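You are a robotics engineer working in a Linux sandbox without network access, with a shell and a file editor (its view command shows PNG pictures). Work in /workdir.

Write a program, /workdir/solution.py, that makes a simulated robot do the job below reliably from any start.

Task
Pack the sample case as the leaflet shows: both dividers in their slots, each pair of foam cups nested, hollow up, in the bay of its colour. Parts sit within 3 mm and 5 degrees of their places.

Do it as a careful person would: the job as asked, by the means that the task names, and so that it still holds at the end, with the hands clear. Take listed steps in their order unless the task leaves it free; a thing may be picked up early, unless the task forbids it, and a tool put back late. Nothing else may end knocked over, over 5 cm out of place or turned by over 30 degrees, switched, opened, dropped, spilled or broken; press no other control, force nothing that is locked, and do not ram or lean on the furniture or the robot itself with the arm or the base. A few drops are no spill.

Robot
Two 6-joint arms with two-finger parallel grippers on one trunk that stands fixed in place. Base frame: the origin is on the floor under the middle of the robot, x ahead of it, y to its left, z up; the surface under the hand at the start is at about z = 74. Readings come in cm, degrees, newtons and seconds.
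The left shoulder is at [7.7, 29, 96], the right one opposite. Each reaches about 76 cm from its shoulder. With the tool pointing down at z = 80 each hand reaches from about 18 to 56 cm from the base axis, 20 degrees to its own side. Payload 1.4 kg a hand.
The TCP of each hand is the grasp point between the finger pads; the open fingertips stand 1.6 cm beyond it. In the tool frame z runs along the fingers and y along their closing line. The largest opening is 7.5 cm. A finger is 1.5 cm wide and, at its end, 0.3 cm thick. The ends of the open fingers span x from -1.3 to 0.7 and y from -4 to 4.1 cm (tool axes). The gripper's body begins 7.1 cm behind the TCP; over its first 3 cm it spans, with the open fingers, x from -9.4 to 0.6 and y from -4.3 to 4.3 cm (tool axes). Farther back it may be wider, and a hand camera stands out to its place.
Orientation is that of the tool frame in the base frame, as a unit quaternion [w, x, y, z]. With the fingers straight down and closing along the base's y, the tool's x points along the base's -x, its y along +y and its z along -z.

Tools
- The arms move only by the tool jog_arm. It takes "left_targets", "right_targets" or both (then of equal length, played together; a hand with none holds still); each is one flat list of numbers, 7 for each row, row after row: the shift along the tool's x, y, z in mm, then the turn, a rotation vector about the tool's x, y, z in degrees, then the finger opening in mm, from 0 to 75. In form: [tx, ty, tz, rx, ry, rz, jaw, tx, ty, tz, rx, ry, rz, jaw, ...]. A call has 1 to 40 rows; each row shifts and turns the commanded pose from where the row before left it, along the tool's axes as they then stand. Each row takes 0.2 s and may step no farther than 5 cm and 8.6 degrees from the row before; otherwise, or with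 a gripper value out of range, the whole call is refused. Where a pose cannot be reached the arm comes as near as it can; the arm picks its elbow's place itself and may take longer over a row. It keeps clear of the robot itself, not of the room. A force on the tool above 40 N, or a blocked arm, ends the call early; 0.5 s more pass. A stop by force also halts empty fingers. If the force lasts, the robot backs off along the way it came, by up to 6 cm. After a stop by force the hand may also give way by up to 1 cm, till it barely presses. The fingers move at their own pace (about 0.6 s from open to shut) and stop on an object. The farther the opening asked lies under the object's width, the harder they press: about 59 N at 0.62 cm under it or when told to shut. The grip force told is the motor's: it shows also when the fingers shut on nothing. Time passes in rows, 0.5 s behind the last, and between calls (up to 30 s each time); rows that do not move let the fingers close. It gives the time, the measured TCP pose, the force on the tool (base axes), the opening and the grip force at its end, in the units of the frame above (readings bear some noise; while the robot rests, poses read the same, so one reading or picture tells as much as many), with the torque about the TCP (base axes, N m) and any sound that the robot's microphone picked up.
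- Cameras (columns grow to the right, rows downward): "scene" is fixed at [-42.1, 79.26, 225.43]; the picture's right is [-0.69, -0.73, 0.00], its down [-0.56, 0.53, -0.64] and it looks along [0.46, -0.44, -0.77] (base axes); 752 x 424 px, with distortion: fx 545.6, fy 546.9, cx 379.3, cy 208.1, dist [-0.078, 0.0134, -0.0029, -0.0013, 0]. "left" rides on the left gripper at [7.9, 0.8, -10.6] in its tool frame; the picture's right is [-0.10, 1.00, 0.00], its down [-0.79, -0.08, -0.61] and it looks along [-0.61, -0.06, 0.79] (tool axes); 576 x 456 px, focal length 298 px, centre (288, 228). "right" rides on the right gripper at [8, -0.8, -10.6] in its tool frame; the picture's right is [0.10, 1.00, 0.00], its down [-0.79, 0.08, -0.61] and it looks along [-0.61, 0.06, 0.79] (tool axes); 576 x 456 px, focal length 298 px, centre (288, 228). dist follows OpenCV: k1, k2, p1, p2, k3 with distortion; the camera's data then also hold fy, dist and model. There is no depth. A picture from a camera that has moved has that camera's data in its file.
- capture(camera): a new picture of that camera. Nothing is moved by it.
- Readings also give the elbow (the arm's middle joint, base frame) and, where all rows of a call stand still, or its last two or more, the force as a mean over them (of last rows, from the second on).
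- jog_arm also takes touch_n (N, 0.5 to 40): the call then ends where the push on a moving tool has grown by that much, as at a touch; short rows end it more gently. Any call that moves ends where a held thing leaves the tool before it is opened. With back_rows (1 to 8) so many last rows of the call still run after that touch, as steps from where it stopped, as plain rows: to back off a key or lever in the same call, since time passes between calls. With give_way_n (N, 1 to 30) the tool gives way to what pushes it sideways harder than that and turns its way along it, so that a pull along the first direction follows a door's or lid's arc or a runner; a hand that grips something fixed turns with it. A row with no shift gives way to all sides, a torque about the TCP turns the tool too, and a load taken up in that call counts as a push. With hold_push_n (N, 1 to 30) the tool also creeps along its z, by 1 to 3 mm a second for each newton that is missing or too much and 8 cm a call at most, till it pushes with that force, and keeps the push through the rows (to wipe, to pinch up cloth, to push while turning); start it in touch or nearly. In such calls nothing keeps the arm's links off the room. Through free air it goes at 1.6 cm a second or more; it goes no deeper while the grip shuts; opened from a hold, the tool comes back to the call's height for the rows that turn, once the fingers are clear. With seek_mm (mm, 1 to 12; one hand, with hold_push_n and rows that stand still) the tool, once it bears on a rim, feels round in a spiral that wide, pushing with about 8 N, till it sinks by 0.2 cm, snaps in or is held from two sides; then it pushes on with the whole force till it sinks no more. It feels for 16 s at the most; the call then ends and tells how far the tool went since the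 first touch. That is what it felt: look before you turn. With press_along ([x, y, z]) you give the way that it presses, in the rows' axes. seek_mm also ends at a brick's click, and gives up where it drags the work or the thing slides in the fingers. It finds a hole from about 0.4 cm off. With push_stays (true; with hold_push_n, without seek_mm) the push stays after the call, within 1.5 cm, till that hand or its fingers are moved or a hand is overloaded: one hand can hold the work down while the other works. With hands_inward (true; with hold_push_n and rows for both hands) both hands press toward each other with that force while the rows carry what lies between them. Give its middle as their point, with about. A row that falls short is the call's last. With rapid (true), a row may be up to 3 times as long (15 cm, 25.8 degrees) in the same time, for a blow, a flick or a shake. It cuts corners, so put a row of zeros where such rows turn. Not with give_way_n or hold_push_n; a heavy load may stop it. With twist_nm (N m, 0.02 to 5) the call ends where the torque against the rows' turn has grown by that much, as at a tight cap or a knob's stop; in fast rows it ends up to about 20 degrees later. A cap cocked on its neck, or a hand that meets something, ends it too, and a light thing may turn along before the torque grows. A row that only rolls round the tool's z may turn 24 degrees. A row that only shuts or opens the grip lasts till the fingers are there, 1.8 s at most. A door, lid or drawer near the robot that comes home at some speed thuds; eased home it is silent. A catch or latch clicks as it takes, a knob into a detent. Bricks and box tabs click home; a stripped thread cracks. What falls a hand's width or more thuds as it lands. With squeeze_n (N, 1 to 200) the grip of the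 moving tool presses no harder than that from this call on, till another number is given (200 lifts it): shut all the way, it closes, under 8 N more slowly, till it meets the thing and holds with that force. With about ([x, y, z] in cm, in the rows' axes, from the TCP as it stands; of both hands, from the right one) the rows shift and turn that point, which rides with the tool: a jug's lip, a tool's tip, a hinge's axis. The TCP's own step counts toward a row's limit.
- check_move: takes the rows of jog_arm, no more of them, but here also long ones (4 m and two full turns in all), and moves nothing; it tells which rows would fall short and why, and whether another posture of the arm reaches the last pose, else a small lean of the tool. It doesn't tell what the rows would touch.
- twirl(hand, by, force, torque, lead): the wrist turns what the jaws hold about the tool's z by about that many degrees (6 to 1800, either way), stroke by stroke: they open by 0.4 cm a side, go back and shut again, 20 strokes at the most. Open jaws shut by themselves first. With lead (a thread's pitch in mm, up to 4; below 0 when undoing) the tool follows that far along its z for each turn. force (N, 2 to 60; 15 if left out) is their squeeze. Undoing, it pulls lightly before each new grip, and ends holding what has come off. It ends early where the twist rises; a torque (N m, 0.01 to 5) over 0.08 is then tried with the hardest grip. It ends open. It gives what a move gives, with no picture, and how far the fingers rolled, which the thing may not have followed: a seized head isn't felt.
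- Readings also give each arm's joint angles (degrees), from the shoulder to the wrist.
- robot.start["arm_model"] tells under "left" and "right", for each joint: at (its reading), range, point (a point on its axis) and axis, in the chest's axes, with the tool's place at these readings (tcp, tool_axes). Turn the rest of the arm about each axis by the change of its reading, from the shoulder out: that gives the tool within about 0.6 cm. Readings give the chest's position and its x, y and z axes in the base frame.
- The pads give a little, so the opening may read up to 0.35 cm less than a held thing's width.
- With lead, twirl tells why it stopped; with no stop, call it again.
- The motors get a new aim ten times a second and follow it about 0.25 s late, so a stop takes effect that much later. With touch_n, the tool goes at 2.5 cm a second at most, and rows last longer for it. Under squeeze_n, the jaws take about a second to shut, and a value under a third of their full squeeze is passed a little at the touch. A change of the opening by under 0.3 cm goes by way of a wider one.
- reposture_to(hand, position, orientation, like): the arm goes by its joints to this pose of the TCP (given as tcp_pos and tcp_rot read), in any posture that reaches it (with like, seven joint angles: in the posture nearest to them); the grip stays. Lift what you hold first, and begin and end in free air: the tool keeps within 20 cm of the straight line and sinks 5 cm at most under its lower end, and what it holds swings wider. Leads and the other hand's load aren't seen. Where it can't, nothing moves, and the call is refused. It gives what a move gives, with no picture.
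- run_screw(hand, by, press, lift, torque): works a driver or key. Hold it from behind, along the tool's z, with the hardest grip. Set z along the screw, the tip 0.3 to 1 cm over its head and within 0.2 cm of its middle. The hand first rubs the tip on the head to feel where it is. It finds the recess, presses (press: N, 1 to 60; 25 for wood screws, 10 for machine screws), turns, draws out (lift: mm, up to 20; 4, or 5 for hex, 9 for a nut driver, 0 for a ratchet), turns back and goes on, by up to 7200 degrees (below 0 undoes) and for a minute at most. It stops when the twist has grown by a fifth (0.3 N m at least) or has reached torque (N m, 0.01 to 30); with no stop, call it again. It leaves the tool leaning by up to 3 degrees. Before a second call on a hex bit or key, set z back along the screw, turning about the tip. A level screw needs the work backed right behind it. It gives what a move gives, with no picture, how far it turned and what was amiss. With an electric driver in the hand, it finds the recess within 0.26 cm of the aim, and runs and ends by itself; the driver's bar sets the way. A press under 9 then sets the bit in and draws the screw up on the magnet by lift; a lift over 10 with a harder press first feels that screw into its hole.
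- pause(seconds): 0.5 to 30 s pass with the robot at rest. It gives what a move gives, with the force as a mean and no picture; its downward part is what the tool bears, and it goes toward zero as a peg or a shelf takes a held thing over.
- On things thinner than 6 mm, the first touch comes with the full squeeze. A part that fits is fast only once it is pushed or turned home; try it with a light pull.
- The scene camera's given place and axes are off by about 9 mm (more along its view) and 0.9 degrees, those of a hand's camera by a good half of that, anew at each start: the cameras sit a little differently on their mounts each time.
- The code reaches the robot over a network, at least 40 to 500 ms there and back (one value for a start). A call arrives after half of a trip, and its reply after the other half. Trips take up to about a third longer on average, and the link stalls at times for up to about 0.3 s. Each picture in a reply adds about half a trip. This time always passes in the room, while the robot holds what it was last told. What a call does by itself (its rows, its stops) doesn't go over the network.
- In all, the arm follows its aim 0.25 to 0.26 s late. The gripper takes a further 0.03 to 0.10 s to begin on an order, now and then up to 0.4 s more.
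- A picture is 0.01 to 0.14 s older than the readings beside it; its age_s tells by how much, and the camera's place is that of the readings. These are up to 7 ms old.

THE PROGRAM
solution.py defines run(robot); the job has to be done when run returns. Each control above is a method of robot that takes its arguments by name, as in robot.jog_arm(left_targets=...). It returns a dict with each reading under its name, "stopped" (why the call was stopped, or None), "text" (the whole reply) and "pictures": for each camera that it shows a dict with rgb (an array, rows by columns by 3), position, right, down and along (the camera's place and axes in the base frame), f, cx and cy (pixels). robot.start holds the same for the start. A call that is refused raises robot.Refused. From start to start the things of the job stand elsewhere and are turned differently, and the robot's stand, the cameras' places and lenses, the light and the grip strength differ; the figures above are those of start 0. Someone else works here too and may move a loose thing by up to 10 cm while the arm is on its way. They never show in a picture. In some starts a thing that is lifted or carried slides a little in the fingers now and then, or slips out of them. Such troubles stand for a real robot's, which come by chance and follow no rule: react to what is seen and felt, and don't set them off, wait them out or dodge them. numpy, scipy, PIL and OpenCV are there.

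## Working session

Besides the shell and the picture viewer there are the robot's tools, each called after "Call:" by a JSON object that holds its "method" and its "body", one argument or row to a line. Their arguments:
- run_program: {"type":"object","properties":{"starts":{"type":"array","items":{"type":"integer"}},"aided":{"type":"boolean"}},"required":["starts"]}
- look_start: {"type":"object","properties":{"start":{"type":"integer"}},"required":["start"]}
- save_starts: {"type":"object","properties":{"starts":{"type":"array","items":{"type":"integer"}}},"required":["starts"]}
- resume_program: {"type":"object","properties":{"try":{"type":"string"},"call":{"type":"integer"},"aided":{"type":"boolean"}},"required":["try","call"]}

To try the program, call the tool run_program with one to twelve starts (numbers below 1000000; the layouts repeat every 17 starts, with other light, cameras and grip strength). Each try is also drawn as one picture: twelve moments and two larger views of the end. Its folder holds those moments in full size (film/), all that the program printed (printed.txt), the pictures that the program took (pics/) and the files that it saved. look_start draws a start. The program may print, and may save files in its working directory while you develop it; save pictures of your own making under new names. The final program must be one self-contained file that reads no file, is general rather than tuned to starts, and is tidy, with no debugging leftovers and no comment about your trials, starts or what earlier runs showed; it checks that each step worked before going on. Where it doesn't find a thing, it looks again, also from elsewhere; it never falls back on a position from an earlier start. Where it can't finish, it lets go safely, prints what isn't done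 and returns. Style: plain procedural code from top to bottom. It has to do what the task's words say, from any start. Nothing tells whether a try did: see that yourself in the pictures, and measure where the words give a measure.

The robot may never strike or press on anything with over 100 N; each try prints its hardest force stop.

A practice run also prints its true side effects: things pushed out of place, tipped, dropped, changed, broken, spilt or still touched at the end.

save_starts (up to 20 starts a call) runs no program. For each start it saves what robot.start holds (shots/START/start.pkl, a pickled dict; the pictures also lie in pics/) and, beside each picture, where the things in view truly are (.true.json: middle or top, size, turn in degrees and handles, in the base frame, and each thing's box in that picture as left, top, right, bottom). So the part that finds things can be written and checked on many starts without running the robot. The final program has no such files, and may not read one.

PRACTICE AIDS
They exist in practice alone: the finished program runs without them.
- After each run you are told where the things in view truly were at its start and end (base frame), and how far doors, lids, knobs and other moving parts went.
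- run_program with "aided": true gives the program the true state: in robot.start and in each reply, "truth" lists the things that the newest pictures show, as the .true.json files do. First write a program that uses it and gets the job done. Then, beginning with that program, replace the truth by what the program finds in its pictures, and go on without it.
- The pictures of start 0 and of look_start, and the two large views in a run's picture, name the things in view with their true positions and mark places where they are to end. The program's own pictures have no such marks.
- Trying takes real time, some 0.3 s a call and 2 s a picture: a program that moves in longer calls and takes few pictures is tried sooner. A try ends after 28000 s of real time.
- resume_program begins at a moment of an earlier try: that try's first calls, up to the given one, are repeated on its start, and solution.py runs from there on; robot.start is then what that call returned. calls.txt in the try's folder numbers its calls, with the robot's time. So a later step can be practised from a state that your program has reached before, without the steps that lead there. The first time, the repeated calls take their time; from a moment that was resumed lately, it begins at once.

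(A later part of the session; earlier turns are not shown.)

```bash
cd /workdir/dev && cat p4_see.py p5_plan.py
```

```text
# ---------------------------------------------------------------- pictures

GREY, GAMMA = np.ones(3) / 3, 2.2
# How many pixels away edges are sought in the successive rounds of a fit.
NARROW, BROAD = (8, 6, 4, 3, 2, 2), (22, 14, 9, 6, 4, 3, 2, 2)
COLOUR_AXES = np.array([GREY, [1.0, -1.0, 0.0], [0.4, 0.4, -0.8]])


def project(view, points):
    c = apply(inverse(view['pose']), points)
    return c[..., :2] / np.maximum(c[..., 2:], 0.5) * view['f'] + view['centre']


def sample(image, uv):
    flat = np.asarray(uv, np.float32).reshape(-1, uv.shape[-2], 2)
    values = cv2.remap(image, flat[..., 0], flat[..., 1], cv2.INTER_LINEAR, borderMode=cv2.BORDER_REPLICATE)
    return values.reshape(uv.shape[:-1] + image.shape[2:])


def make_view(world, arm, picture):
    """A hand camera's picture with its true pose and the mask of the pixels that the hands leave free."""
    read = camera_pose(picture) @ inverse(arm['seat'])
    image = cv2.GaussianBlur(picture['rgb'].astype(np.float32) ** GAMMA, (0, 0), 0.7) ** (1 / GAMMA)
    view = dict(image=image, f=picture['f'], centre=np.array([picture['cx'], picture['cy']]) - 0.5, read=read,
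                pose=true_tool(arm, read) @ camera_seat(arm), discs=arm.get('discs'))
    mask = np.zeros(picture['rgb'].shape[:2], np.uint8)
    mask[[0, -1]] = mask[:, [0, -1]] = 1
    for each in world['arms']:
        T = true_tool(each, read if each is arm else None)
        pieces = [np.vstack([finger_section(z, each['width'], side) for z in pair])
                  for side in (-1, 1) for pair in zip(FINGER[:-1, 0], FINGER[1:, 0])]
        pieces.append(corners([5.3, 4.6, 2.3]) + [-4.6, 0, -8])
        for piece in pieces:
            points = apply(T, piece)
            if each is arm or apply(inverse(view['pose']), points)[:, 2].min() > 2:
                cv2.fillConvexPoly(mask, cv2.convexHull(np.round(project(view, points)).astype(np.int32)), 1)
    view['free'] = (1 - cv2.dilate(mask, np.ones((7, 7), np.uint8))).astype(np.float32)
    return view


def look(world, arm):
    return make_view(world, arm, arm['robot'].capture(camera=arm['hand'])['pictures'][arm['hand']])


def is_held(thing):
    return 'hand' in (thing['carrier'] or ())


def place_of(thing, case=None):
    """Where a thing is taken to be now; it may ride with a hand or with the case, for which a pose can be given."""
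    carrier = thing['carrier']
    if carrier is None:
        return thing['pose']
    return (true_tool(carrier) if is_held(thing) else carrier['pose'] if case is None else case) @ thing['pose']


def put(thing, T, carrier=None):
    thing.update(carrier=carrier, pose=np.eye(4))
    thing['pose'] = inverse(place_of(thing)) @ T


def solids(world, without=(), case=None):
    """The known things as boxes (pose, half size) and cups (pose)."""
    case = world['case']['pose'] if case is None else case
    boxes = [] if case is None else [(case @ T, half) for T, half in WALLS + RIBS]
    things = [t for t in world['things'] if t['pose'] is not None and not any(t is other for other in without)]
    boxes += [(place_of(t, case), PLATE) for t in things if t['kind'] == 'divider']
    return boxes, [place_of(t, case) for t in things if t['kind'] == 'cup']


def in_sight(view, points, boxes=(), cups=()):
    """Which points are in the picture, and not behind a hand, a box or a cup."""
    eye = view['pose'][:3, 3]
    seen = ((points - eye) @ view['pose'][:3, 2] > 2) & (sample(view['free'], project(view, points)) > 0.9)
    for T, half in boxes:
        a = apply(inverse(T), points)
        t = (np.array([-1, 1])[:, None, None] * (half - 0.03) - a) / (apply(inverse(T), eye) - a + 1e-9)
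        near, far = t.min(0).max(1), t.max(0).min(1)
        seen &= (near > far) | (far < 0) | (near > 1)
    for T in cups:
        a = apply(inverse(T), points)
        d = apply(inverse(T), eye) - a + 1e-9
        for radius, z in CUP_OUTSIDE[1:]:
            t = (z - a[:, 2]) / d[:, 2]
            seen &= (t < 0) | (t > 1) | (length(a[:, :2] + t[:, None] * d[:, :2]) > radius + 0.15)
    return seen


def visible(view, edges, boxes=(), cups=()):
    return edges[in_sight(view, edges[:, :3], boxes, cups)] if len(edges) else edges


def tone(rgb):
    """Brightness (logarithmic) and two tints, scaled so that shading counts little."""
    c = rgb @ COLOUR_AXES.T
    return np.concatenate([0.5 * np.log(c[..., :1] + 20), 1.5 * c[..., 1:] / (c[..., :1] + 30)], axis=-1)


def match_edges(view, edges, reach, key=None, inside=None):
    """The picture's edge next to each sample: a rise of the colour mix `key` toward the marked side, or else any
    change of colour, the more readily where the marked side has the tone `inside`."""
    uv = project(view, edges[:, :3])
    along = unit(project(view, edges[:, :3] + 0.01 * edges[:, 3:6]) - uv)
    normal = np.c_[-along[:, 1], along[:, 0]]
    normal[((project(view, edges[:, :3] + 0.01 * edges[:, 6:9]) - uv) * normal).sum(1) < 0] *= -1
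    s = np.arange(-reach - 2, reach + 2.01, 0.5)
    line = uv[:, None] + s[:, None] * normal[:, None]
    profile = sum(sample(view['image'], line + k * along[:, None]) for k in (-1.2, 0, 1.2)) / 3
    level = profile.mean((1, 2))[:, None, None] + 1e-3
    # An edge is chosen by its slope as pictured, and located by its slope in linear light, where blur is even.
    steps = np.array([profile / (level + 20), (profile / level) ** GAMMA])
    steps = steps[:, :, 2:] - steps[:, :, :-2]
    slope, linear = length(steps @ COLOUR_AXES.T) if key is None else steps @ key
    before, here, after = slope[:, 2:-4], slope[:, 3:-3], slope[:, 4:-2]
    score = np.sqrt(np.clip(here, 0, 0.1)) * ((here >= after) & (here > before) & (here > 0.015))
    score = score * np.exp(-(s[4:-4] / reach) ** 2)
    if inside is not None:
        score = score / (1 + (length(tone(profile[:, 8:]) - inside) / 0.2) ** 2)
    i, k = np.arange(len(uv)), score.argmax(1) + 3
    for _ in range(2):
        k = k + linear[i[:, None], k[:, None] + [-1, 0, 1]].argmax(1) - 1
    a, b, c = linear[i, k - 1], linear[i, k], linear[i, k + 1]
    return s[k + 1] + np.clip(0.25 * (a - c) / np.minimum(a - 2 * b + c, -1e-6), -0.25, 0.25), normal, score.max(1) > 0


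def loose(distance, angle):
    """Weight that lets a pose stray by about these cm and degrees (numbers or triples)."""
    return np.diag(1 / np.r_[np.broadcast_to(distance, 3), np.broadcast_to(angle, 3)])


def hinged(T, frame, distance, angle):
    """Like loose, for a thing at T, but counted at the origin of `frame` and along its axes."""
    lever = np.radians(np.cross(np.eye(3), frame[:3, 3] - T[:3, 3])).T
    axes = frame[:3, :3].T
    return loose(distance, angle) @ np.block([[axes, axes @ lever], [np.zeros((3, 3)), axes]])


def fit_edges(T, views, outline, reaches, weight):
    """Refine the pose T so that outline(T, view, reach), a list of (edges, key, inside), lies on the pictures' edges.
    `weight` ties it to where it began. Gives the pose, the information in it, the count and the share of the samples
    that were met, and that share for the direction in which it is least."""
    expected, tie = T, weight.T @ weight
    for reach in reaches:
        rows = [np.zeros((0, 9))]
        for view in views:
            for edges, key, inside in outline(T, view, reach):
                if len(edges):
                    miss, normal, found = match_edges(view, edges, reach, key, inside)
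                    c = apply(inverse(view['pose']), edges[:, :3])
                    pull = np.c_[normal, -(normal * c[:, :2]).sum(1) / c[:, 2]] * view['f'] / c[:, 2:]
                    pull = pull @ view['pose'][:3, :3].T
                    rows.append(np.c_[pull, np.radians(np.cross(edges[:, :3] - T[:3, 3], pull)),
                                      np.where(found, miss, 1e3), edges[:, 3:5]])
        slopes, misses, directions = np.split(np.vstack(rows), [6, 7], axis=1)
        misses, step = misses[:, 0], np.zeros(6)
        for scale in np.array([0.5, 0.35, 0.25, 0.2, 0.2]) * max(reach, 2.5):
            trust = (misses < 1e3) / (1 + ((misses - slopes @ step) / scale) ** 2) / max(1, reach / 3) ** 2
            information = slopes.T @ (slopes * trust[:, None])
            step = np.linalg.solve(information + tie, slopes.T @ (trust * misses) + tie @ offset(expected, T))
        T = nudged(T, step)
    met = np.abs(misses - slopes @ step) < np.maximum(0.6, 0.03 * length(slopes[:, :3]))
    ratio = np.linalg.solve(directions.T @ directions + 8 * np.eye(2), directions[met].T @ directions[met] + 5 * np.eye(2))
    return dict(pose=T, information=information, count=met.sum(), share=met.sum() / max(len(met), 1),
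                least=np.linalg.eigvals(ratio).real.min())


def gradients(view):
    return [cv2.Sobel(tone(view['image']).astype(np.float32), -1, *order) / 8 for order in ((1, 0), (0, 1))]


def search(view, layers, yaws, count, span=48, cell=0.4):
    """The likeliest level poses (z = 0) of a shape, given as layers of edges that each lie at one height."""
    slopes = gradients(view)
    ahead = view['pose'][:3, 3] + 25 * view['pose'][:3, :3] @ [0, -0.4, 1]
    steps = np.arange(-span, span, cell)
    x, y = np.meshgrid(ahead[0] + steps, ahead[1] + steps)
    scores = np.zeros((len(yaws),) + x.shape, np.float32)
    for edges in layers:
        points = stack(x, y, edges[0, 2])
        uv = project(view, points)
        du, dv = [sample(slope, uv) for slope in slopes]
        gx, gy = [du * d[..., :1] + dv * d[..., 1:] for d in np.gradient(uv, axis=(1, 0))]
        power = (du ** 2 + dv ** 2).sum(-1)
        field = ((gx + 1j * gy) ** 2).sum(-1) / ((gx ** 2 + gy ** 2).sum(-1) + 1e-12) * power / (power + 0.012 ** 2)
        field *= sample(view['free'], uv) * ((points - view['pose'][:3, 3]) @ view['pose'][:3, 2] > 5)
        for score, yaw in zip(scores, yaws):
            turned = moved_edges(turn(z=yaw), edges)
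            middle = int(np.abs(turned[:, :2]).max() / cell) + 3
            kernel = np.zeros((2 * middle + 1,) * 2, complex)
            column, row = np.round(turned[:, :2].T / cell).astype(int) + middle
            np.add.at(kernel, (row, column), -(turned[:, 3] + 1j * turned[:, 4]) ** 2)
            for part in (np.real, np.imag):
                score += cv2.filter2D(part(field).astype(np.float32), -1, cv2.GaussianBlur(part(kernel), (0, 0), 0.8))
    best, which, found = scores.max(0), scores.argmax(0), []
    for _ in range(count):
        k = np.unravel_index(best.argmax(), best.shape)
        found.append((float(best[k]), shift(x[k], y[k]) @ turn(z=yaws[which[k]])))
        best[np.hypot(x - x[k], y - y[k]) < 2] = -np.inf
    return found


# ---------------------------------------------------------------- the case

def fit_case(world, view, T, reaches, weight):
    """Fit the case by its cards, its rim and the tops of the dividers that are packed."""
    def outline(T, view, reach):
        hiding = solids(world, case=T)
        parts = [(visible(view, moved_edges(T, edges), *hiding), key, None) for edges, key in
                 ((FLOOR_EDGES, GREY), (INNER_RIM, GREY), (OUTER_RIM, GREY if reach > 2 else None))]
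        for thing in world['things'][:2]:
            if thing['packed']:
                edges = divider_edges(place_of(thing, T), view)
                edges = edges[edges[:, 2] > T[2, 3] + FLOOR + 2 * PLATE[2] - 0.15]
                parts.append((visible(view, edges, *hiding), DIVIDERS[thing['name']]['key'] if reach > 2 else None, None))
        return parts
    return fit_edges(T, [view], outline, reaches, weight)


def disc_tones(view, T):
    """The tone of the colour disc in each bay of the empty case, or NaN where it does not show."""
    tones = np.full((len(BAYS), 3), np.nan)
    for k, bay in enumerate(BAYS):
        points = apply(T, ring(2, FLOOR, 16) + bay + [DISC_SHIFT, 0, 0])
        points = points[in_sight(view, points, [(T @ wall, half) for wall, half in WALLS])]
        if len(points) > 8:
            tones[k] = np.median(tone(sample(view['image'], project(view, points))), axis=0)
    return tones


def search_case(world, view, aim_error):
    """The best fit of the case anywhere in the picture; the camera's aim may be off by aim_error degrees."""
    guesses = []
    for x, y in set(itertools.product((-aim_error, 0, aim_error), repeat=2)):
        aimed = nudged(view['pose'], [0, 0, 0, x, y, 0])
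        for score, T in search(dict(view, pose=aimed), [FLOOR_EDGES, np.vstack([OUTER_RIM, INNER_RIM])], np.arange(-36, 37, 4), 3):
            guesses.append((score, view['pose'] @ inverse(aimed) @ T))
    guesses.sort(key=lambda guess: -guess[0])
    weight = loose([2, 2, 0.3 + aim_error], [0.5 + aim_error, 0.5 + aim_error, 4])
    fits = [fit_case(world, view, T, (10, 7, 5, 3, 2, 2), weight) for _, T in guesses[:5]]
    return max(fits, key=lambda fit: fit['count'] * fit['share'])


# ---------------------------------------------------------------- keeping clear

# Balls (x, y, z, radius) around the gripper's body, the wrist and the camera, in the tool frame.
HAND_BALLS = np.array([[x, y, -7.9, 1.25] for x in np.linspace(-8.7, -0.1, 6) for y in (-3.5, 3.5)]
                      + [[x, y, -9, 2.0] for x in (-8.4, -4.6, -0.9) for y in (-3.3, 0, 3.3)]
                      + [[-4.4, 0, -11.5, 4], [-4.4, 0, -14, 4], [-4.4, 0, -16.6, 4.5],
                         [2, 0, -11.5, 2], [5, 0, -11.5, 2], [8.3, 0, -11.2, 3]])
PLATFORM = (shift(4.3, 0, 7.9), np.array([12, 44, 3.2]))
# The space kept free for the leaflet behind the case and for the room's walls beside the table, from the case.
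SURROUNDINGS = [(shift(13.5, 0, -0.8) @ turn(y=24) @ shift(10, 0, 14), np.array([10, 35, 17.5])),
                (shift(0, 88, 0), np.array([90, 20, 90])), (shift(0, -88, 0), np.array([90, 20, 90]))]
CLUTTER_TOP = 5.5


def partner(world, arm):
    return next(each for each in world['arms'] if each is not arm)


def arm_balls(arm, T):
    """Centres and radii of balls that cover the hand's body and the arm's links at the true tool pose T."""
    _, places, axes = skeleton(arm, posture(arm, inverse(mounting(arm)) @ T))
    shares = np.array([[0, 0.5, 0.5], [0, 1, 0], [0.25, 0.75, 0], [0.5, 0.5, 0], [0.75, 0.25, 0], [1, 0, 0]])
    links = np.concatenate([shares @ places, places[..., 2:, :] + 4.2 * axes[..., 1:, :]], axis=-2)
    links = links @ mounting(arm)[:3, :3].T + mounting(arm)[:3, 3]
    return (np.concatenate([apply(T, HAND_BALLS[:, :3]), links], axis=-2),
            np.r_[HAND_BALLS[:, 3], 5, 5, 5, 5, 5, 6.5, 4.5])


def finger_points(width):
    heights = np.r_[np.arange(TIP, -1.6, -0.15), -2, -2.7, -3.5, -4.1, -4.7, -6]
    return np.vstack([finger_section(z, width, side) for z in heights for side in (-1, 1)])


def distance_to(points, boxes=(), cups=(), floor=0.0):
    """Signed distance from each point to the nearest solid; cups count as filled."""
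    distance = points[..., 2] - floor
    for T, half in boxes:
        out = np.abs(apply(inverse(T), points)) - half
        distance = np.minimum(distance, length(np.maximum(out, 0)) + np.minimum(out.max(-1), 0))
    for T in cups:
        local = apply(inverse(T), points)
        distance = np.minimum(distance, np.maximum(length(local - CUP_BALL * UP) - CUP_BALL, local[..., 2] - CUP_TOP))
    return distance


def clearance(world, arm, T, width, touched=(), floor=0.0, load=None):
    """Least gap between the arm at each pose T and all that stands around. The fingers may meet the things `touched`;
    `load` are points in the tool frame that go along."""
    balls, radii = arm_balls(arm, T)
    fine = apply(T, finger_points(width) if load is None else np.vstack([finger_points(width), load]))
    fixed = [(world['platform'] @ PLATFORM[0], PLATFORM[1])] + [(world['home'] @ S, half) for S, half in SURROUNDINGS]
    boxes, cups = solids(world, [arm['thing'], *touched])
    gap = distance_to(fine, boxes + fixed, cups, floor).min(-1)
    boxes, cups = solids(world, [arm['thing']])
    gap = np.minimum(gap, (distance_to(balls, boxes + fixed, cups, floor) - radii).min(-1))
    # The robot itself shuns its platform by the readings, not by the true pose.
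    read = reading_for(arm, T)
    gap = np.minimum(gap, distance_to(apply(read, finger_points(width)[::5]), [PLATFORM], floor=-50).min(-1) + 0.3)
    as_read = distance_to(apply(read, HAND_BALLS[:, :3]), [PLATFORM], floor=-50) - HAND_BALLS[:, 3]
    return np.minimum(gap, as_read.min(-1))


def all_balls(arm, T):
    """Like arm_balls, with small balls on the fingers and on what they hold."""
    balls, radii = arm_balls(arm, T)
    points = finger_points(arm['width'])[::13]
    if arm['thing'] is not None:
        points = np.vstack([points, apply(arm['thing']['pose'], SKIN[arm['thing']['kind']][::2])])
    return np.concatenate([balls, apply(T, points)], axis=-2), np.r_[radii, np.ones(len(points))]


def partner_gap(world, arm, T, other_at=None):
    other = partner(world, arm)
    (near, radii), (far, far_radii) = all_balls(arm, T), all_balls(other, true_tool(other) if other_at is None else other_at)
    return (length(near[..., None, :] - far) - radii[:, None] - far_radii).min((-1, -2)) - 2.5


def airborne_gap(world, arm, T):
    """Clearance of the arm with its load when it has to stay above everything on the table."""
    thing = arm['thing']
    load = None if thing is None else apply(thing['pose'], SKIN[thing['kind']])
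    gap = clearance(world, arm, T, max(arm['width'], 1), floor=CLUTTER_TOP, load=load)
    return np.minimum(gap, partner_gap(world, arm, T)) - world['doubt']


def effort(arm, reads):
    return length((posture(arm, reads) - posture(arm, arm['read'])) * [1, 1, 1, 0.6, 0.6, 0.4])


def level_ways(arm, goal):
    """Rows of joint angles that carry the held thing straight to the goal without tipping it, turning either way."""
    hold = arm['thing']['pose']
    start, end = true_tool(arm, np.array([arm['read'], goal])) @ hold
    step = offset(end, start)
    ways = []
    for extra in (0, -360):
        steps = np.linspace(0, 1, 25)[:, None] * (step + np.r_[0, 0, 0, extra * unit(step[3:])])
        reads = reading_for(arm, nudged(start, steps) @ inverse(hold))
        if joint_room(arm, reads).min() > 1 and np.abs(np.diff(posture(arm, reads), axis=0)).max() < 30:
            ways.append(posture(arm, reads))
    return ways


def routes(world, arm, goal):
    """One row of poses after another that takes the arm through free air to the pose `goal` as read."""
    ends = posture(arm, np.array([arm['read'], goal]))
    needed = min(0.6, airborne_gap(world, arm, true_tool(arm, np.array([arm['read'], goal]))).min() - 0.1)
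    random = np.random.default_rng(0)
    ways = ([] if arm['thing'] is None else level_ways(arm, goal)) + [ends]
    for size in np.linspace(0.15, 1, 120):
        bend = size * (random.normal(size=6) * [10, 12, 15, 15, 15, 10] - [0, 20, 0, 0, 0, 0])
        inner = np.linspace(*ends, 7)[[1, 5]] + bend
        ways.append(np.vstack([ends[0], np.clip(inner, arm['limits'][:, 0] + 3, arm['limits'][:, 1] - 3), ends[1]]))
    for way in ways:
        path = sweep(arm, way)
        if airborne_gap(world, arm, true_tool(arm, path)).min() >= needed:
            yield path


def travel(world, arm, choices, jaw=None):
    """Go through free air to the first of the true tool poses that there is a way to. Tells whether there was one."""
    goals = reading_for(arm, np.reshape(choices, (-1, 4, 4)))
    for goal in goals[joint_room(arm, goals) > 0.5][:5]:
        for path in itertools.islice(routes(world, arm, goal), 3):
            if robot_agrees(arm, path):
                firmly(jog(arm, path, jaw, rest=1))
                return True
    return False


def best_first(world, arm, poses, penalty=0.0, room=5.0):
    """Those of the poses in free air that the arm can take, the cheapest first."""
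    reads = reading_for(arm, poses)
    cost = penalty + effort(arm, reads) / 100
    order = np.argsort(np.where(joint_room(arm, reads) > room, cost, np.inf))[:(joint_room(arm, reads) > room).sum()]
    for k in range(0, len(order), 60):
        some = poses[order[k:k + 60]]
        free = airborne_gap(world, arm, some) > 0.7
        if free.any():
            return some[free]
    return poses[:0]


def viewpoints(arm, target, distance, slant, yaw, twist=0.0):
    """Tool poses that show the target in the free upper part of the picture, slanting from above toward yaw."""
    ray = arm['seat'][:3, :3] @ unit([0, -0.4, 1])
    aimed = tool_at(*target, yaw, slant - np.degrees(np.arctan2(-ray[0], ray[2])))
    back = np.multiply.outer(distance, ray) + arm['seat'][:3, 3]
    return aimed @ turn(*np.multiply.outer(ray, twist)) @ pose(np.eye(3), -back)


def park(world, arm):
    """Fold the arm out to its own side, clear of the other one's work."""
    if arm.get('parked') is not arm['read']:
        x, y, z, pitch = grid([20, 24], [34, 38, 42, 46], [20, 23], [5, 15])
        poses = tool_at(x, arm['side'] * y, z, arm['side'] * 2 * (y - 34), pitch)
        if not travel(world, arm, best_first(world, arm, poses, -y)):
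            raise Trouble(f"the {arm['hand']} arm cannot get out of the way")
        arm['parked'] = arm['read']


def take_over(world, arm):
    park(world, partner(world, arm))
```

```bash
cd /workdir/dev && cat p1_math.py p6_calib.py dbg.py lib.py sub.py build.sh t77.py
```

```text
"""Pack the sample case: two crossed dividers, then a nested pair of foam cups in each bay.

Lengths are in cm and angles in degrees. Poses are 4 x 4 matrices in the robot's base frame, with z counted from the
board. Most pose functions take whole arrays of poses.
"""
import itertools

import cv2
import numpy as np
from scipy.optimize import least_squares
from scipy.spatial.transform import Rotation

HANDS = ('left', 'right')
UP = np.array([0.0, 0.0, 1.0])
BOARD_HEIGHT = 74.8


class Trouble(Exception):
    """A step could not be done as planned."""


# ---------------------------------------------------------------- poses

def length(v):
    return np.linalg.norm(v, axis=-1)


def unit(v):
    return np.asarray(v, float) / (length(v)[..., None] + 1e-12)


def wrap(angle, half=180.0):
    return (angle + half) % (2 * half) - half


def stack(*columns):
    return np.stack(np.broadcast_arrays(*columns), axis=-1).astype(float)


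def grid(*values):
    """Every combination of the values, as one array for each."""
    return [a.ravel() for a in np.meshgrid(*values, indexing='ij')]


def turn(x=0.0, y=0.0, z=0.0):
    """Pose that turns by the rotation vector (x, y, z)."""
    v = np.radians(stack(x, y, z))
    return pose(Rotation.from_rotvec(v.reshape(-1, 3)).as_matrix().reshape(v.shape + (3,)))


def shift(x=0.0, y=0.0, z=0.0):
    return pose(np.eye(3), stack(x, y, z))


def pose(R, p=(0, 0, 0)):
    R, p = np.asarray(R, float), np.asarray(p, float)
    T = np.zeros(np.broadcast_shapes(R.shape[:-2], p.shape[:-1]) + (4, 4))
    T[..., :3, :3], T[..., :3, 3], T[..., 3, 3] = R, p, 1
    return T


def inverse(T):
    return np.linalg.inv(T)


def apply(T, points):
    origin = T[:3, 3] if T.ndim == 2 else T[..., None, :3, 3]
    return np.asarray(points, float) @ T[..., :3, :3].swapaxes(-1, -2) + origin


def nudged(T, step):
    """T shifted by step[:3] and turned about its own origin by step[3:], in the outer frame's axes."""
    step = np.asarray(step, float)
    R = turn(*np.moveaxis(step[..., 3:], -1, 0))[..., :3, :3]
    return pose(R @ T[..., :3, :3], T[..., :3, 3] + step[..., :3])


def offset(T, origin):
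    """The step for which nudged(origin, step) is T."""
    R = T[..., :3, :3] @ origin[..., :3, :3].swapaxes(-1, -2)
    angles = np.degrees(Rotation.from_matrix(R.reshape(-1, 3, 3)).as_rotvec()).reshape(R.shape[:-1])
    return np.concatenate([T[..., :3, 3] - origin[..., :3, 3], angles], axis=-1)


def apart(A, B):
    """Distance and angle between two poses."""
    step = offset(A, B)
    return length(step[..., :3]), length(step[..., 3:])


def square(R):
    u, _, vt = np.linalg.svd(np.asarray(R, float))
    return u @ vt


def heading(T):
    return np.degrees(np.arctan2(T[..., 1, 0] - T[..., 0, 1], T[..., 0, 0] + T[..., 1, 1]))


def tilt_of(T):
    return np.degrees(np.arccos(np.clip(T[..., 2, 2], -1, 1)))


def levelled(T, z=0.0):
    return shift(T[0, 3], T[1, 3], z) @ turn(z=heading(T))


def tool_at(x, y, z, yaw=0.0, pitch=0.0):
    """Fingers down, with the camera looking toward the heading yaw; pitch swings the fingers that way."""
    return shift(x, y, z) @ turn(z=yaw) @ turn(y=180 - np.asarray(pitch))


# ---------------------------------------------------------------- the arms

# What an arm's readings miss: joint zeros (6), place and tilt of its base (5), sag of the wrist (2) and the camera's
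# seat (6), with the spreads to expect before anything is seen.
FLAW_USUAL = np.array([0, 0.6, 0, 0, 0, 0, 0, 0, 0.1, 0, -0.7, 0.4, 0.75, 0, 0, 0, 0, 0, 0])
FLAW_SPREAD = np.array([1.5, 1, 1, 3.5, 2.5, 2.5, 1.5, 1.5, 1.5, 0.7, 0.7, 0.2, 0.2, 0.5, 0.5, 0.5, 0.6, 0.6, 0.6])


def read_pose(reply, hand):
    w, x, y, z = reply[hand + '_tcp_rot']
    return pose(Rotation.from_quat([x, y, z, w]).as_matrix(), reply[hand + '_tcp_pos'] - BOARD_HEIGHT * UP)


def camera_pose(picture):
    axes = square(np.array([picture['right'], picture['down'], picture['along']]).T)
    return pose(axes, picture['position'] - BOARD_HEIGHT * UP)


def make_arm(robot, hand):
    """Link lengths and joint limits from the arm model, and the arm's state."""
    start = robot.start
    model = start['arm_model'][hand]
    joints = [0, 1, 3, 4, 5, 6]
    chest = start['chest position'] - BOARD_HEIGHT * UP
    point = np.array(model['point'], float)[joints] + chest
    axis = np.array(model['axis'], float)[joints]
    tool = pose(square(np.array(model['tool_axes']).T), model['tcp'] + chest)
    wrist = point[4] + axis[4] * ((point[5] - point[4]) @ axis[4])
    side = unit(axis[1])
    arm = dict(robot=robot, hand=hand, side=1 if hand == 'left' else -1,
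               base=np.r_[point[0, :2], point[1, 2]], reach=(point[1] - point[0]) @ np.cross(side, UP),
               links=length([point[2] - point[1], point[3] - point[2], wrist - point[3]]),
               wrist=apply(inverse(tool), wrist), flaws=FLAW_USUAL.copy(), read=read_pose(start, hand),
               jaw=75.0, width=start[hand + '_gripper_width'], thing=None, tips=None)
    sign = np.sign([axis[0, 2], 1, 1, 1, axis[4] @ np.cross(wrist - point[3], side), -axis[5] @ tool[:3, 2]])
    zero = np.array(model['at'])[joints] - sign * posture(arm, tool)
    arm['limits'] = np.sort((np.array(model['range'])[joints] - zero[:, None]) * sign[:, None], axis=1)
    arm['limits'][1:3, 0] = np.maximum(arm['limits'][1:3, 0], [-42, 15])
    arm['seat'] = inverse(arm['read']) @ camera_pose(start['pictures'][hand])
    return arm


def posture(arm, T):
    """Joint angles (base, shoulder, elbow, wrist pitch, wrist yaw, roll) for a tool pose as it is read."""
    R = T[..., :3, :3]
    wrist = T[..., :3, 3] + R @ arm['wrist'] - arm['base']
    upper, fore, last = arm['links']
    swing = np.arctan2(wrist[..., 1], wrist[..., 0])
    local = np.cos(swing)[..., None] * R[..., 0, :] + np.sin(swing)[..., None] * R[..., 1, :]
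    across = np.cos(swing)[..., None] * R[..., 1, :] - np.sin(swing)[..., None] * R[..., 0, :]
    pitch = np.arctan2(local[..., 2], R[..., 2, 2]) % (2 * np.pi)
    back = np.cos(pitch)[..., None] * local - np.sin(pitch)[..., None] * R[..., 2, :]
    r = length(wrist[..., :2]) - arm['reach'] - last * np.sin(pitch)
    h = wrist[..., 2] - last * np.cos(pitch)
    elbow = np.arccos(np.clip((r * r + h * h - upper ** 2 - fore ** 2) / (2 * upper * fore), -1, 1))
    shoulder = np.arctan2(r, h) - np.arctan2(fore * np.sin(elbow), upper + fore * np.cos(elbow))
    return wrap(np.degrees(stack(swing, shoulder, elbow, pitch - shoulder - elbow,
                                 np.arcsin(np.clip(across[..., 2], -1, 1)), np.arctan2(back[..., 1], back[..., 0]))))


def skeleton(arm, q):
    """At joint angles q: the tool pose, the places of elbow, forearm's end and wrist, and the two wrist axes."""
    q = np.radians(q)
    out = stack(np.cos(q[..., 0]), np.sin(q[..., 0]), 0)
    side = stack(-out[..., 1], out[..., 0], 0)
    angles = np.cumsum(q[..., 1:4], axis=-1)[..., None]
    links = np.sin(angles) * out[..., None, :] + np.cos(angles) * UP
    places = (arm['base'] + arm['reach'] * out)[..., None, :] + np.cumsum(links * arm['links'][:, None], axis=-2)
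    last, yaw, roll = links[..., 2, :], q[..., 4:5], q[..., 5:6]
    back = np.cross(side, last)
    y = np.cos(yaw) * side - np.sin(yaw) * last
    R = np.stack([np.cos(roll) * back - np.sin(roll) * y, np.sin(roll) * back + np.cos(roll) * y,
                  np.cos(yaw) * last + np.sin(yaw) * side], axis=-1)
    return pose(R, places[..., 2, :] - R @ arm['wrist']), places, np.stack([side, -back], axis=-2)


def joint_room(arm, read):
    """Degrees left to the nearest joint limit; below zero where the pose cannot be reached."""
    q = posture(arm, read)
    return np.minimum(q - arm['limits'][:, 0], arm['limits'][:, 1] - q).min(-1)


def mounting(arm):
    return nudged(pose(np.eye(3), arm['base']), np.r_[arm['flaws'][6:11], 0]) @ pose(np.eye(3), -arm['base'])


def true_tool(arm, read=None):
    """Where the tool really is when it is read at the given pose (by default: now)."""
    read = arm['read'] if read is None else read
    q = posture(arm, read)
    _, places, axes = skeleton(arm, q)
    lever = apply(read, [[-3.5, 0, -11]]) - places[..., 1:, :]
    q[..., 3:5] += 0.1 * arm['flaws'][11:13] * np.cross(lever, axes)[..., 2]
    return mounting(arm) @ skeleton(arm, q + arm['flaws'][:6])[0]


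def camera_seat(arm):
    """The camera's true pose in the tool frame."""
    return nudged(np.eye(4), arm['flaws'][13:]) @ arm['seat']


def reading_for(arm, T):
    """The pose that is read when the tool really is at T."""
    wanted = posture(arm, inverse(mounting(arm)) @ T)
    q = wanted - arm['flaws'][:6]
    q = q + wanted - posture(arm, inverse(mounting(arm)) @ true_tool(arm, skeleton(arm, q)[0]))
    return np.where((wanted[..., 2] > 10)[..., None, None], skeleton(arm, q)[0], shift(z=500))


# ---------------------------------------------------------------- learning the arms' flaws from the case

def convincing(fit, count=120):
    return fit['share'] > 0.6 and fit['count'] > count


def sighting(arm, view, fit):
    """What one picture of the case says: the reading, the case as the camera saw it, and the weight of that."""
    spread = np.linalg.inv(fit['information'] + 1e-6 * np.eye(6)) + np.linalg.inv(loose(0.06, 0.12) ** 2)
    return dict(arm=arm, view=view, read=view['read'], seen=inverse(view['pose']) @ fit['pose'],
                weight=np.linalg.cholesky(np.linalg.inv(spread)).T, discs=disc_tones(view, fit['pose']))


def calibrate(world, sightings):
    """Fit both arms' flaws and the case's place to the sightings. Gives the worst misfit, in standard deviations."""
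    def adopt(values):
        world['case']['pose'] = shift(*values[:2]) @ turn(z=values[2])
        misfits = []
        for arm, flaws in zip(world['arms'], values[3:].reshape(2, -1)):
            arm['flaws'] = FLAW_USUAL + FLAW_SPREAD * flaws
            own = [s for s in sightings if s['arm'] is arm]
            if own:
                read, seen, weight = [np.array([s[key] for s in own]) for key in ('read', 'seen', 'weight')]
                miss = offset(true_tool(arm, read) @ camera_seat(arm) @ seen, world['case']['pose'])
                misfits.append(np.einsum('nij,nj->ni', weight, miss).ravel())
            if arm['tips'] is not None:
                misfits.append((apply(camera_seat(arm), arm['tips']) - TIP * UP) / 0.03)
        return np.concatenate(misfits)

    case = world['case']['pose']
    start = np.r_[case[:2, 3], heading(case), *[(arm['flaws'] - FLAW_USUAL) / FLAW_SPREAD for arm in world['arms']]]
    best = least_squares(lambda values: np.r_[adopt(values), values[3:]], start, max_nfev=5).x
    return np.abs(adopt(best)).max()


def measure_tips(arm, sightings):
    """Note where, counted from the camera, the pictures show the middle between the open fingertips."""
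    views = [dict(s['view'], pose=camera_seat(arm)) for s in sightings if s['arm'] is arm]
    fit = fit_edges(np.eye(4), views, lambda T, view, reach: [(moved_edges(T, FINGER_EDGES), -GREY, None)],
                    (14, 10, 7, 5, 3, 2, 2), hinged(np.eye(4), shift(z=1), 0.5, 0.1))
    log('tips', arm['hand'], offset(fit['pose'], np.eye(4)), fit['count'], fit['share'])
    arm['tips'] = apply(inverse(camera_seat(arm)) @ fit['pose'], TIP * UP) if convincing(fit) else None


def first_sighting(world, arm):
    """Look for the case from one high viewpoint after another."""
    for x, y in itertools.product((44, 56, 34), (0, 18, -18)):
        distance, slant, yaw = grid([36, 40, 44], [25, 32, 39, 46], np.arange(-60, 61, 10))
        target = [x, y, 0] if world['case']['pose'] is None else world['case']['pose'][:3, 3] + [x - 44, y, 0]
        choices = best_first(world, arm, viewpoints(arm, target, distance, slant, yaw), (distance + slant) / 30)
        if not travel(world, arm, choices, jaw=10 * WIDE):
            continue
        view = look(world, arm)
        fit = search_case(world, view, 4)
        if convincing(fit, 250):
            if world['case']['pose'] is None:
                world['home'] = world['case']['pose'] = levelled(fit['pose'])
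            return sighting(arm, view, fit)
    raise Trouble('the case is not to be seen')


def further_sighting(world, arm, sightings):
    """See the case from the posture that differs most from those so far."""
    distance, slant, yaw, twist = grid([24, 29, 34], [5, 18, 31, 44], np.arange(-180, 180, 15), [-40, -20, 0, 20, 40])
    poses = viewpoints(arm, world['case']['pose'][:3, 3], distance, slant, yaw, twist)
    earlier = posture(arm, np.array([s['read'] for s in sightings if s['arm'] is arm]))
    novelty = length((posture(arm, poses)[:, None] - earlier) * [2, 1.5, 1, 1, 1, 0.5]).min(1)
    if not travel(world, arm, best_first(world, arm, poses, -np.minimum(novelty, 45 * len(earlier)), room=10)):
        return []
    view = look(world, arm)
    fit = fit_case(world, view, world['case']['pose'], (10, 7, 5, 3, 2, 2), loose(1.5, 3))
    if not convincing(fit, 200):
        fit = search_case(world, view, 3)
    return [sighting(arm, view, fit)] if convincing(fit, 200) else []


def learn_arms(world):
    """Calibrate both arms on the case and on their own fingers; begin anew if the pictures disagree, as when the case is moved meanwhile."""
    for attempt in range(3):
        sightings = []
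        for arm, count in zip(world['arms'] * 2, (6, 7, 1)):
            take_over(world, arm)
            for _ in range(count):
                known = sum(s['arm'] is arm for s in sightings)
                world['doubt'] = 2.5 if known < 3 else 1.0
                sightings += further_sighting(world, arm, sightings) if known else [first_sighting(world, arm)]
                misfit = calibrate(world, sightings)
                if attempt == 0 and misfit < 5:
                    world['home'] = world['case']['pose']
                log('calib', arm['hand'], len(sightings), misfit, world['case']['pose'][:2, 3], heading(world['case']['pose']))
        for arm in world['arms']:
            measure_tips(arm, sightings)
        if calibrate(world, sightings) < 5 and len(sightings) >= 11 and all(arm['tips'] is not None for arm in world['arms']):
            left, right = [apply(mounting(arm), arm['base']) - arm['base'] for arm in world['arms']]
            world.update(doubt=0.0, platform=shift(*(left + right) / 2) @ turn(z=right[0] - left[0]))
            for arm in world['arms']:
                arm['discs'] = np.nanmedian([s['discs'] for s in sightings if s['arm'] is arm], axis=0)
            return
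    raise Trouble('the pictures of the case do not agree with each other')


def make_world(robot):
    return dict(arms=[make_arm(robot, hand) for hand in HANDS], case=dict(pose=None), things=[], home=shift(38),
                platform=np.eye(4), doubt=2.5)


import pickle as _pk, time as _time
np.set_printoptions(precision=2, suppress=True, linewidth=200)
_LOG = open('log.txt', 'w')
_VIEWS = []
def log(*a):
    print(*[round(x, 2) if isinstance(x, float) else x for x in a], file=_LOG, flush=True)
def _snap(world):
    import copy
    w = dict(world, arms=[{k: v for k, v in a.items()} for a in world['arms']])
    robots = [a['robot'] for a in world['arms']]
    for a in world['arms']: a['robot'] = None
    w = copy.deepcopy(world)
    for a, r in zip(world['arms'], robots): a['robot'] = r
    return w
_N = [0]
def look(world, arm):
    import inspect as _insp
    reply = arm['robot'].capture(camera=arm['hand'])
    picture = reply['pictures'][arm['hand']]
    who = '<'.join(f.function for f in _insp.stack()[1:4])
    _pk.dump(dict(world=_snap(world), hand=arm['hand'], picture=picture, who=who, truth=reply.get('truth')), open('view%03d.pkl' % _N[0], 'wb'))
    log('[view %d]' % _N[0], arm['hand'], who)
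    world['truth'] = reply.get('truth')
    _N[0] += 1
    return make_view(world, arm, picture)
_JOGS = []
_jog = jog
def jog(arm, path=(), jaw=None, rest=0, **options):
    before = arm['read']
    out = _jog(arm, path, jaw, rest, **options)
    aim = path[-1] if len(path) else before
    _JOGS.append((_N[0], arm['hand'], len(path), rest, posture(arm, before), posture(arm, aim), posture(arm, arm['read']), before, aim, arm['read']))
    if len(_JOGS) % 50 == 0:
        _pk.dump(_JOGS, open('jogs.pkl', 'wb'))
    return out
def spy(arm):
    reply = arm['robot'].capture(camera=arm['hand'])
    _pk.dump(reply.get('truth'), open('spy%03d.pkl' % _N[0], 'wb'))
import glob, pickle, types, json, time, sys
for _f in sorted(glob.glob('/workdir/dev/p[0-9a-z]_*.py')): exec(compile(open(_f).read(), _f, 'exec'))
from mont import mont
np.set_printoptions(precision=2, suppress=True, linewidth=170)
def fake(s): return types.SimpleNamespace(start=pickle.load(open(f'/workdir/shots/{s}/start.pkl','rb')))
def truth(s): return json.load(open(f'/workdir/shots/{s}/pics/000_scene.true.json'))['things']
def draw(view, pts, zoom=1, colour=(0,255,0), im=None):
    if im is None: im=cv2.resize((255*(np.clip(view['image'],0,255)[...,::-1]/255)**.8).astype(np.uint8),None,fx=zoom,fy=zoom,interpolation=cv2.INTER_CUBIC)
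    if len(pts):
        for p in (project(view,pts[:,:3])+.5)*zoom-.5:
            if np.abs(p).max()<5000: cv2.circle(im,tuple((p*16).astype(int)),10,colour,-1,cv2.LINE_AA,4)
    return im
def log(*a): print(*[round(x, 2) if isinstance(x, float) else x for x in a])
def saved(run, n):
    d=pickle.load(open(f'/workdir/runs/{run}/view{n:03d}.pkl','rb')); W=d['world']; a=[x for x in W['arms'] if x['hand']==d['hand']][0]
    return W,a,make_view(W,a,d['picture']),d
class Fake:
    Refused=RuntimeError
    def __init__(s,n):
        s.start=fake(n).start; s.T={h:read_pose(s.start,h) for h in HANDS}; s.w={h:7.5 for h in HANDS}; s.rows=0
    def jog_arm(s,left_targets=None,right_targets=None,**o):
        h='left' if left_targets else 'right'
        for r in np.reshape(left_targets or right_targets,(-1,7)):
            assert length(r[:3])<50 and length(r[3:6])<8.6,r
            s.T[h]=s.T[h]@nudged(np.eye(4),r[:6]/[10,10,10,1,1,1]); s.w[h]=r[6]/10; s.rows+=1
        q=Rotation.from_matrix(s.T[h][:3,:3]).as_quat()
        return {'stopped':None,h+'_tcp_pos':s.T[h][:3,3]+BOARD_HEIGHT*UP,h+'_tcp_rot':q[[3,0,1,2]],h+'_gripper_width':s.w[h]}
def true_world(s):
    r=Fake(s); W=make_world(r); tr=truth(s); c=[t for t in tr if t['name']=='sample case'][0]['centre']
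    W.update(home=shift(c[0],c[1]),doubt=0); W['case']['pose']=W['home']
    for name,t in zip(DIVIDERS,tr[:2]): W['things'].append(dict(kind='divider',name=name,carrier=None,pose=shift(*t['centre'][:2],2.2)@turn(z=90)))
    for b,t in zip((0,0,1,1,2,2,3,3),[t for t in tr if t['name']=='foam cup']):
        side=np.sign(t['centre'][1]-c[1])
        W['things'].append(dict(kind='cup',name='cup%d'%b,bay=b,carrier=None,pose=shift(*t['centre'][:2],t['centre'][2]-74.8)@turn(x=-side*t['tilt'])@turn(z=t['yaw'])@shift(z=-1.8)))
    return W
def sub(f,a,b):
    s=open(f).read(); assert s.count(a)==1,(f,s.count(a),a); open(f,'w').write(s.replace(a,b))
def cut(f,a,b,new):
    s=open(f).read(); i=s.index(a); j=s.index(b,i+1) if b else len(s); open(f,'w').write(s[:i]+new+s[j:])
#!/bin/bash
cd /workdir/dev; cat p[0-9a-z]_*.py "$@" > ../solution.py; python3 -m py_compile ../solution.py
from lib import *
import lib; lib.log=lambda *a:None
ims=[]
for spec in sys.argv[1:]:
    run,n,name=spec.split(':'); W,a,v,d=saved(run,int(n)); th=[t for t in W['things'] if t['name']==name][0]
    if th['carrier'] is W['case']:
        c=sight_case(W,v); W['case']['pose']=c
    T=place_of(th); f=fit_thing(W,[v],T,loose(.4,3) if th['carrier'] else hinged(T,T,[.3,.4,.1],[.3,.3,1]),th)
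    print(spec,f['count'],f['share'],offset(f['pose'],T),[(t['centre'],t['yaw'],t['tilt']) for t in d['truth'] if t['name']=='slotted divider'])
    im=draw(v,visible(v,divider_edges(f['pose'],v),*solids(W,[th])),2)
    ims.append(im[:620])
while len(ims)%2: ims.append(ims[0]*0)
cv2.imwrite('../tmp/m.png',np.vstack([np.hstack(ims[i:i+2]) for i in range(0,len(ims),2)]))
```

```bash
cd /workdir/dev && mkdir -p ../tmp/dev_bak8 && cp p*.py dbg.py ../tmp/dev_bak8/ && head -120 ../runs/021_start56/log.txt; cat v.py
```

```text
[view 0] left first_sighting<learn_arms<run
calib left 1 0.08 [36.41  5.76] 2.01
[view 1] left further_sighting<learn_arms<run
calib left 2 0.79 [37.01  5.86] -0.43
[view 2] left further_sighting<learn_arms<run
calib left 3 0.81 [37.51  5.44] -0.73
[view 3] left further_sighting<learn_arms<run
calib left 4 1.03 [37.7   5.26] -0.29
[view 4] left further_sighting<learn_arms<run
calib left 5 1.43 [37.66  5.23] -0.41
[view 5] left further_sighting<learn_arms<run
calib left 6 1.27 [37.69  5.23] -0.42
[view 6] right first_sighting<learn_arms<run
calib right 7 1.27 [37.23  5.28] -0.51
[view 7] right further_sighting<learn_arms<run
calib right 8 1.26 [37.28  5.4 ] -0.32
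[view 8] right further_sighting<learn_arms<run
calib right 9 1.26 [37.39  5.47] -0.19
[view 9] right further_sighting<learn_arms<run
calib right 10 1.26 [37.43  5.46] -0.19
[view 10] right further_sighting<learn_arms<run
calib right 11 1.26 [37.38  5.47] -0.25
[view 11] right further_sighting<learn_arms<run
calib right 12 1.26 [37.36  5.45] -0.25
[view 12] right further_sighting<learn_arms<run
calib right 13 1.74 [37.38  5.45] -0.23
[view 13] left further_sighting<learn_arms<run
calib left 14 1.74 [37.38  5.46] -0.24
tips left [-0.09  0.03 -0.1  -0.14  0.08  0.16] 517 0.88
tips right [ 0.02 -0.05 -0.    0.02  0.06  0.  ] 516 0.88
[view 14] left look_at<survey<run
   noticed beige 5 [26.26 25.67  0.1 ] 0.02
   noticed beige 5 [ 40.76 -17.72  -0.33] 0.02
   noticed black 5 [ 25.99 -14.37  -0.13] 0.02
   noticed blue [22.32  5.69  2.21] 89.61 0.01
   noticed yellow [18.82  5.7   2.26] 89.64 0.01
[view 15] left look_at<survey<run
   noticed beige 0.2 [26.44 25.72  0.01] 0.01
   noticed white 5 [47.91 39.08  0.09] 0.02
   noticed beige 0.32 [ 41.08 -17.7   -0.33] 0.0
   noticed black 5 [40.3  25.72  0.18] 0.02
[view 16] left look_at<survey<run
   noticed beige 0.15 [26.37 25.59 -0.  ] 0.01
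   noticed pink 5 [24.24 41.99  0.12] 0.0
   noticed black 0.05 [40.35 25.66  0.1 ] 0.01
[view 17] left look_at<survey<run
   noticed pink 0.16 [24.43 41.94  0.11] 0.01
   noticed beige 0.29 [26.63 25.61  0.1 ] 0.0
   noticed white 0.2 [48.05 39.07  0.18] 0.01
   noticed black 0.65 [40.61 25.62 -0.05] 0.01
[view 18] right look_at<survey<run
   noticed beige 0.37 [ 40.86 -17.61   0.02] 0.01
   noticed white 5 [ 21.35 -34.03   0.18] 0.03
   noticed black 0.31 [ 26.22 -14.44   0.19] 0.03
   noticed pink 5 [ 43.25 -30.23  -0.23] 0.0
move blue divider left 0.11 1.5
[view 19] left sight_resting<grasp<pick_up
   resting blue [ 0.18 -0.   -0.01 -0.01  0.    0.01] 31 0.97 True
[view 20] left sight_resting<grasp<pick_up
   resting blue [ 0.14 -0.   -0.02 -0.02  0.    0.33] 63 0.97 True
   at grip [-0.04 -0.05 -0.04  0.08  0.17  0.06] 0.28
[view 21] left pick_up<take<next_step
   held blue [-0.    0.06  0.    0.   -0.01  0.06] 21 1.0 True 1 width 0.28
   deliver [0.11  inf]
[view 22] left sight_work<set_down<deliver
   case [ 0.03  0.05  0.02 -0.   -0.12  0.02] 497 0.99 0.97 1
   held blue [-0.   -0.01  0.   -0.   -0.   -0.22] 21 1.0 True 1 width 0.28
[view 23] left sight_work<set_down<deliver
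   case [ 0.01  0.01  0.    0.01  0.02 -0.  ] 496 0.99 0.97 1
[view 24] right sight_work<set_down<deliver
   case [-0.07 -0.1  -0.19 -0.26  0.21 -0.03] 508 0.86 0.81 1
   held blue [-0.13  0.03 -0.07 -0.47  0.04  0.11] 127 0.96 True 1 width 0.28
[view 25] left sight_work<steer<set_down
   case [ 0.01  0.03  0.   -0.1  -0.03  0.14] 451 0.99 0.98 1
[view 26] right sight_work<steer<set_down
   case [-0.07 -0.13 -0.19 -0.11  0.24 -0.15] 368 0.86 0.7 6
   held blue [ 0.06 -0.01  0.03 -0.09 -0.06  0.21] 131 0.92 True 1 width 0.28
   at 4.85 miss 0.09 [-0.02  0.    0.04 -0.25 -0.04 -0.25] tool [ 0.   -0.01  0.05 -0.29  0.02  0.1 ]
[view 27] left sight_work<steer<set_down
   case [ 0.   -0.03 -0.04  0.04 -0.02  0.01] 418 0.99 0.98 1
[view 28] right sight_work<steer<set_down
   case [-0.07 -0.1  -0.15 -0.14  0.24 -0.15] 362 0.87 0.77 1
   held blue [-0.02 -0.03 -0.06  1.   -0.2   0.09] 109 0.78 True 6 width 0.28
   at 3.8 miss 0.18 [-0.04 -0.01  0.16 -0.34  0.99 -0.17] tool [ 0.01 -0.02  0.04 -0.09 -0.03 -0.08]
[view 29] left sight_work<steer<set_down
   case [-0.07 -0.08  0.    0.04 -0.1  -0.2 ] 362 0.98 0.96 1
[view 30] right sight_work<steer<set_down
   case [-0.   -0.01 -0.16 -0.17  0.35  0.09] 317 0.85 0.8 1
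   held blue [-0.02  0.    0.02 -0.37  0.04  0.1 ] 102 0.84 True 1 width 0.28
   at 1.8 miss 0.1 [-0.02 -0.03 -0.08 -0.11  0.2   0.26] tool [-0.09 -0.09 -0.07 -0.11  0.47  0.17]
[view 31] left sight_work<steer<set_down
   case [ 0.05  0.05 -0.02  0.02  0.05  0.07] 329 0.99 0.97 1
[view 32] right sight_work<steer<set_down
   case [-0.05 -0.05 -0.13 -0.22  0.27  0.02] 303 0.86 0.83 1
   held blue [-0.01 -0.    0.03  0.26  0.16 -0.09] 104 0.97 True 1 width 0.28
   at 0 miss 0.08 [-0.01 -0.03  0.02 -0.05  0.33  0.28] tool [ 0.03  0.03  0.02 -0.18  0.11  0.26]
[view 33] left look_at<inspect_closely<next_step
   case [ 0.04  0.05  0.11 -0.12  0.21  0.18] 487 0.99 0.97 1
   measured blue divider [(np.int64(60), np.float64(0.81))]
INSPECT blue divider 0 True [0.17 0.16] [-0.03  0.   -0.    1.67  0.75 -0.35]
move yellow divider left 4.3 1.5
[view 34] left sight_resting<grasp<pick_up
   resting yellow [ 0.25 -0.    0.    0.01 -0.06  0.22] 55 0.95 True
[view 35] left sight_resting<grasp<pick_up
   resting yellow [-0.08 -0.01 -0.01  0.    0.08 -0.08] 53 0.88 True
TROUBLE the fingers do not get to the yellow divider
[view 36] left look_at<find_case<review
   case [-0.01  0.01 -0.05  0.19 -0.02  0.05] 523 0.97 0.93 1
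   measured blue divider [(np.int64(86), np.float64(0.96))]
INSPECT blue divider 0 True [ 0.01 -0.02] [ 0.02  0.01 -0.01  0.13 -0.    0.3 ]
   noticed black 0.3 [40.44 25.46  0.13] 0.01
   noticed beige 0.31 [ 41.18 -17.66  -0.06] 0.0
   noticed white 0.22 [47.89 38.98  0.05] 0.01
move yellow divider left 5.01 1.5
[view 37] left sight_resting<grasp<pick_up
   resting yellow [-0.08 -0.24 -0.02 -0.01  0.29 -0.25] 52 0.53 False
TROUBLE the yellow divider is not where it was
[view 38] left look_at<find_case<review
   case [ 0.    0.   -0.03  0.05  0.08  0.02] 515 0.97 0.91 1
   measured blue divider [(np.int64(44), np.float64(0.49))]
# v.py run n1 n2 ... : montage with the world's model drawn
from lib import *
run=sys.argv[1]; ims=[]; labs=[]; zoom=float(__import__('os').environ.get('Z',1))
for n in map(int,sys.argv[2:]):
    W,a,v,d=saved(run,n); im=draw(v,[],zoom)
    if not __import__('os').environ.get('RAW'):
        b,c=solids(W)
        draw(v,visible(v,moved_edges(W['case']['pose'],np.vstack([FLOOR_EDGES,OUTER_RIM,INNER_RIM])),b,c),zoom,im=im)
        for t in W['things']:
            if t['pose'] is None: continue
            e=np.vstack(cup_edges(place_of(t),v)) if t['kind']=='cup' else divider_edges(place_of(t),v)
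            draw(v,visible(v,e,*solids(W,[t])),zoom,(0,0,255),im)
    ims.append(im); labs.append('%d %s %s'%(n,a['hand'],d['who'][:40]))
mont(ims,'../tmp/m.png',int(__import__('os').environ.get('C',3)),1,labs)
```

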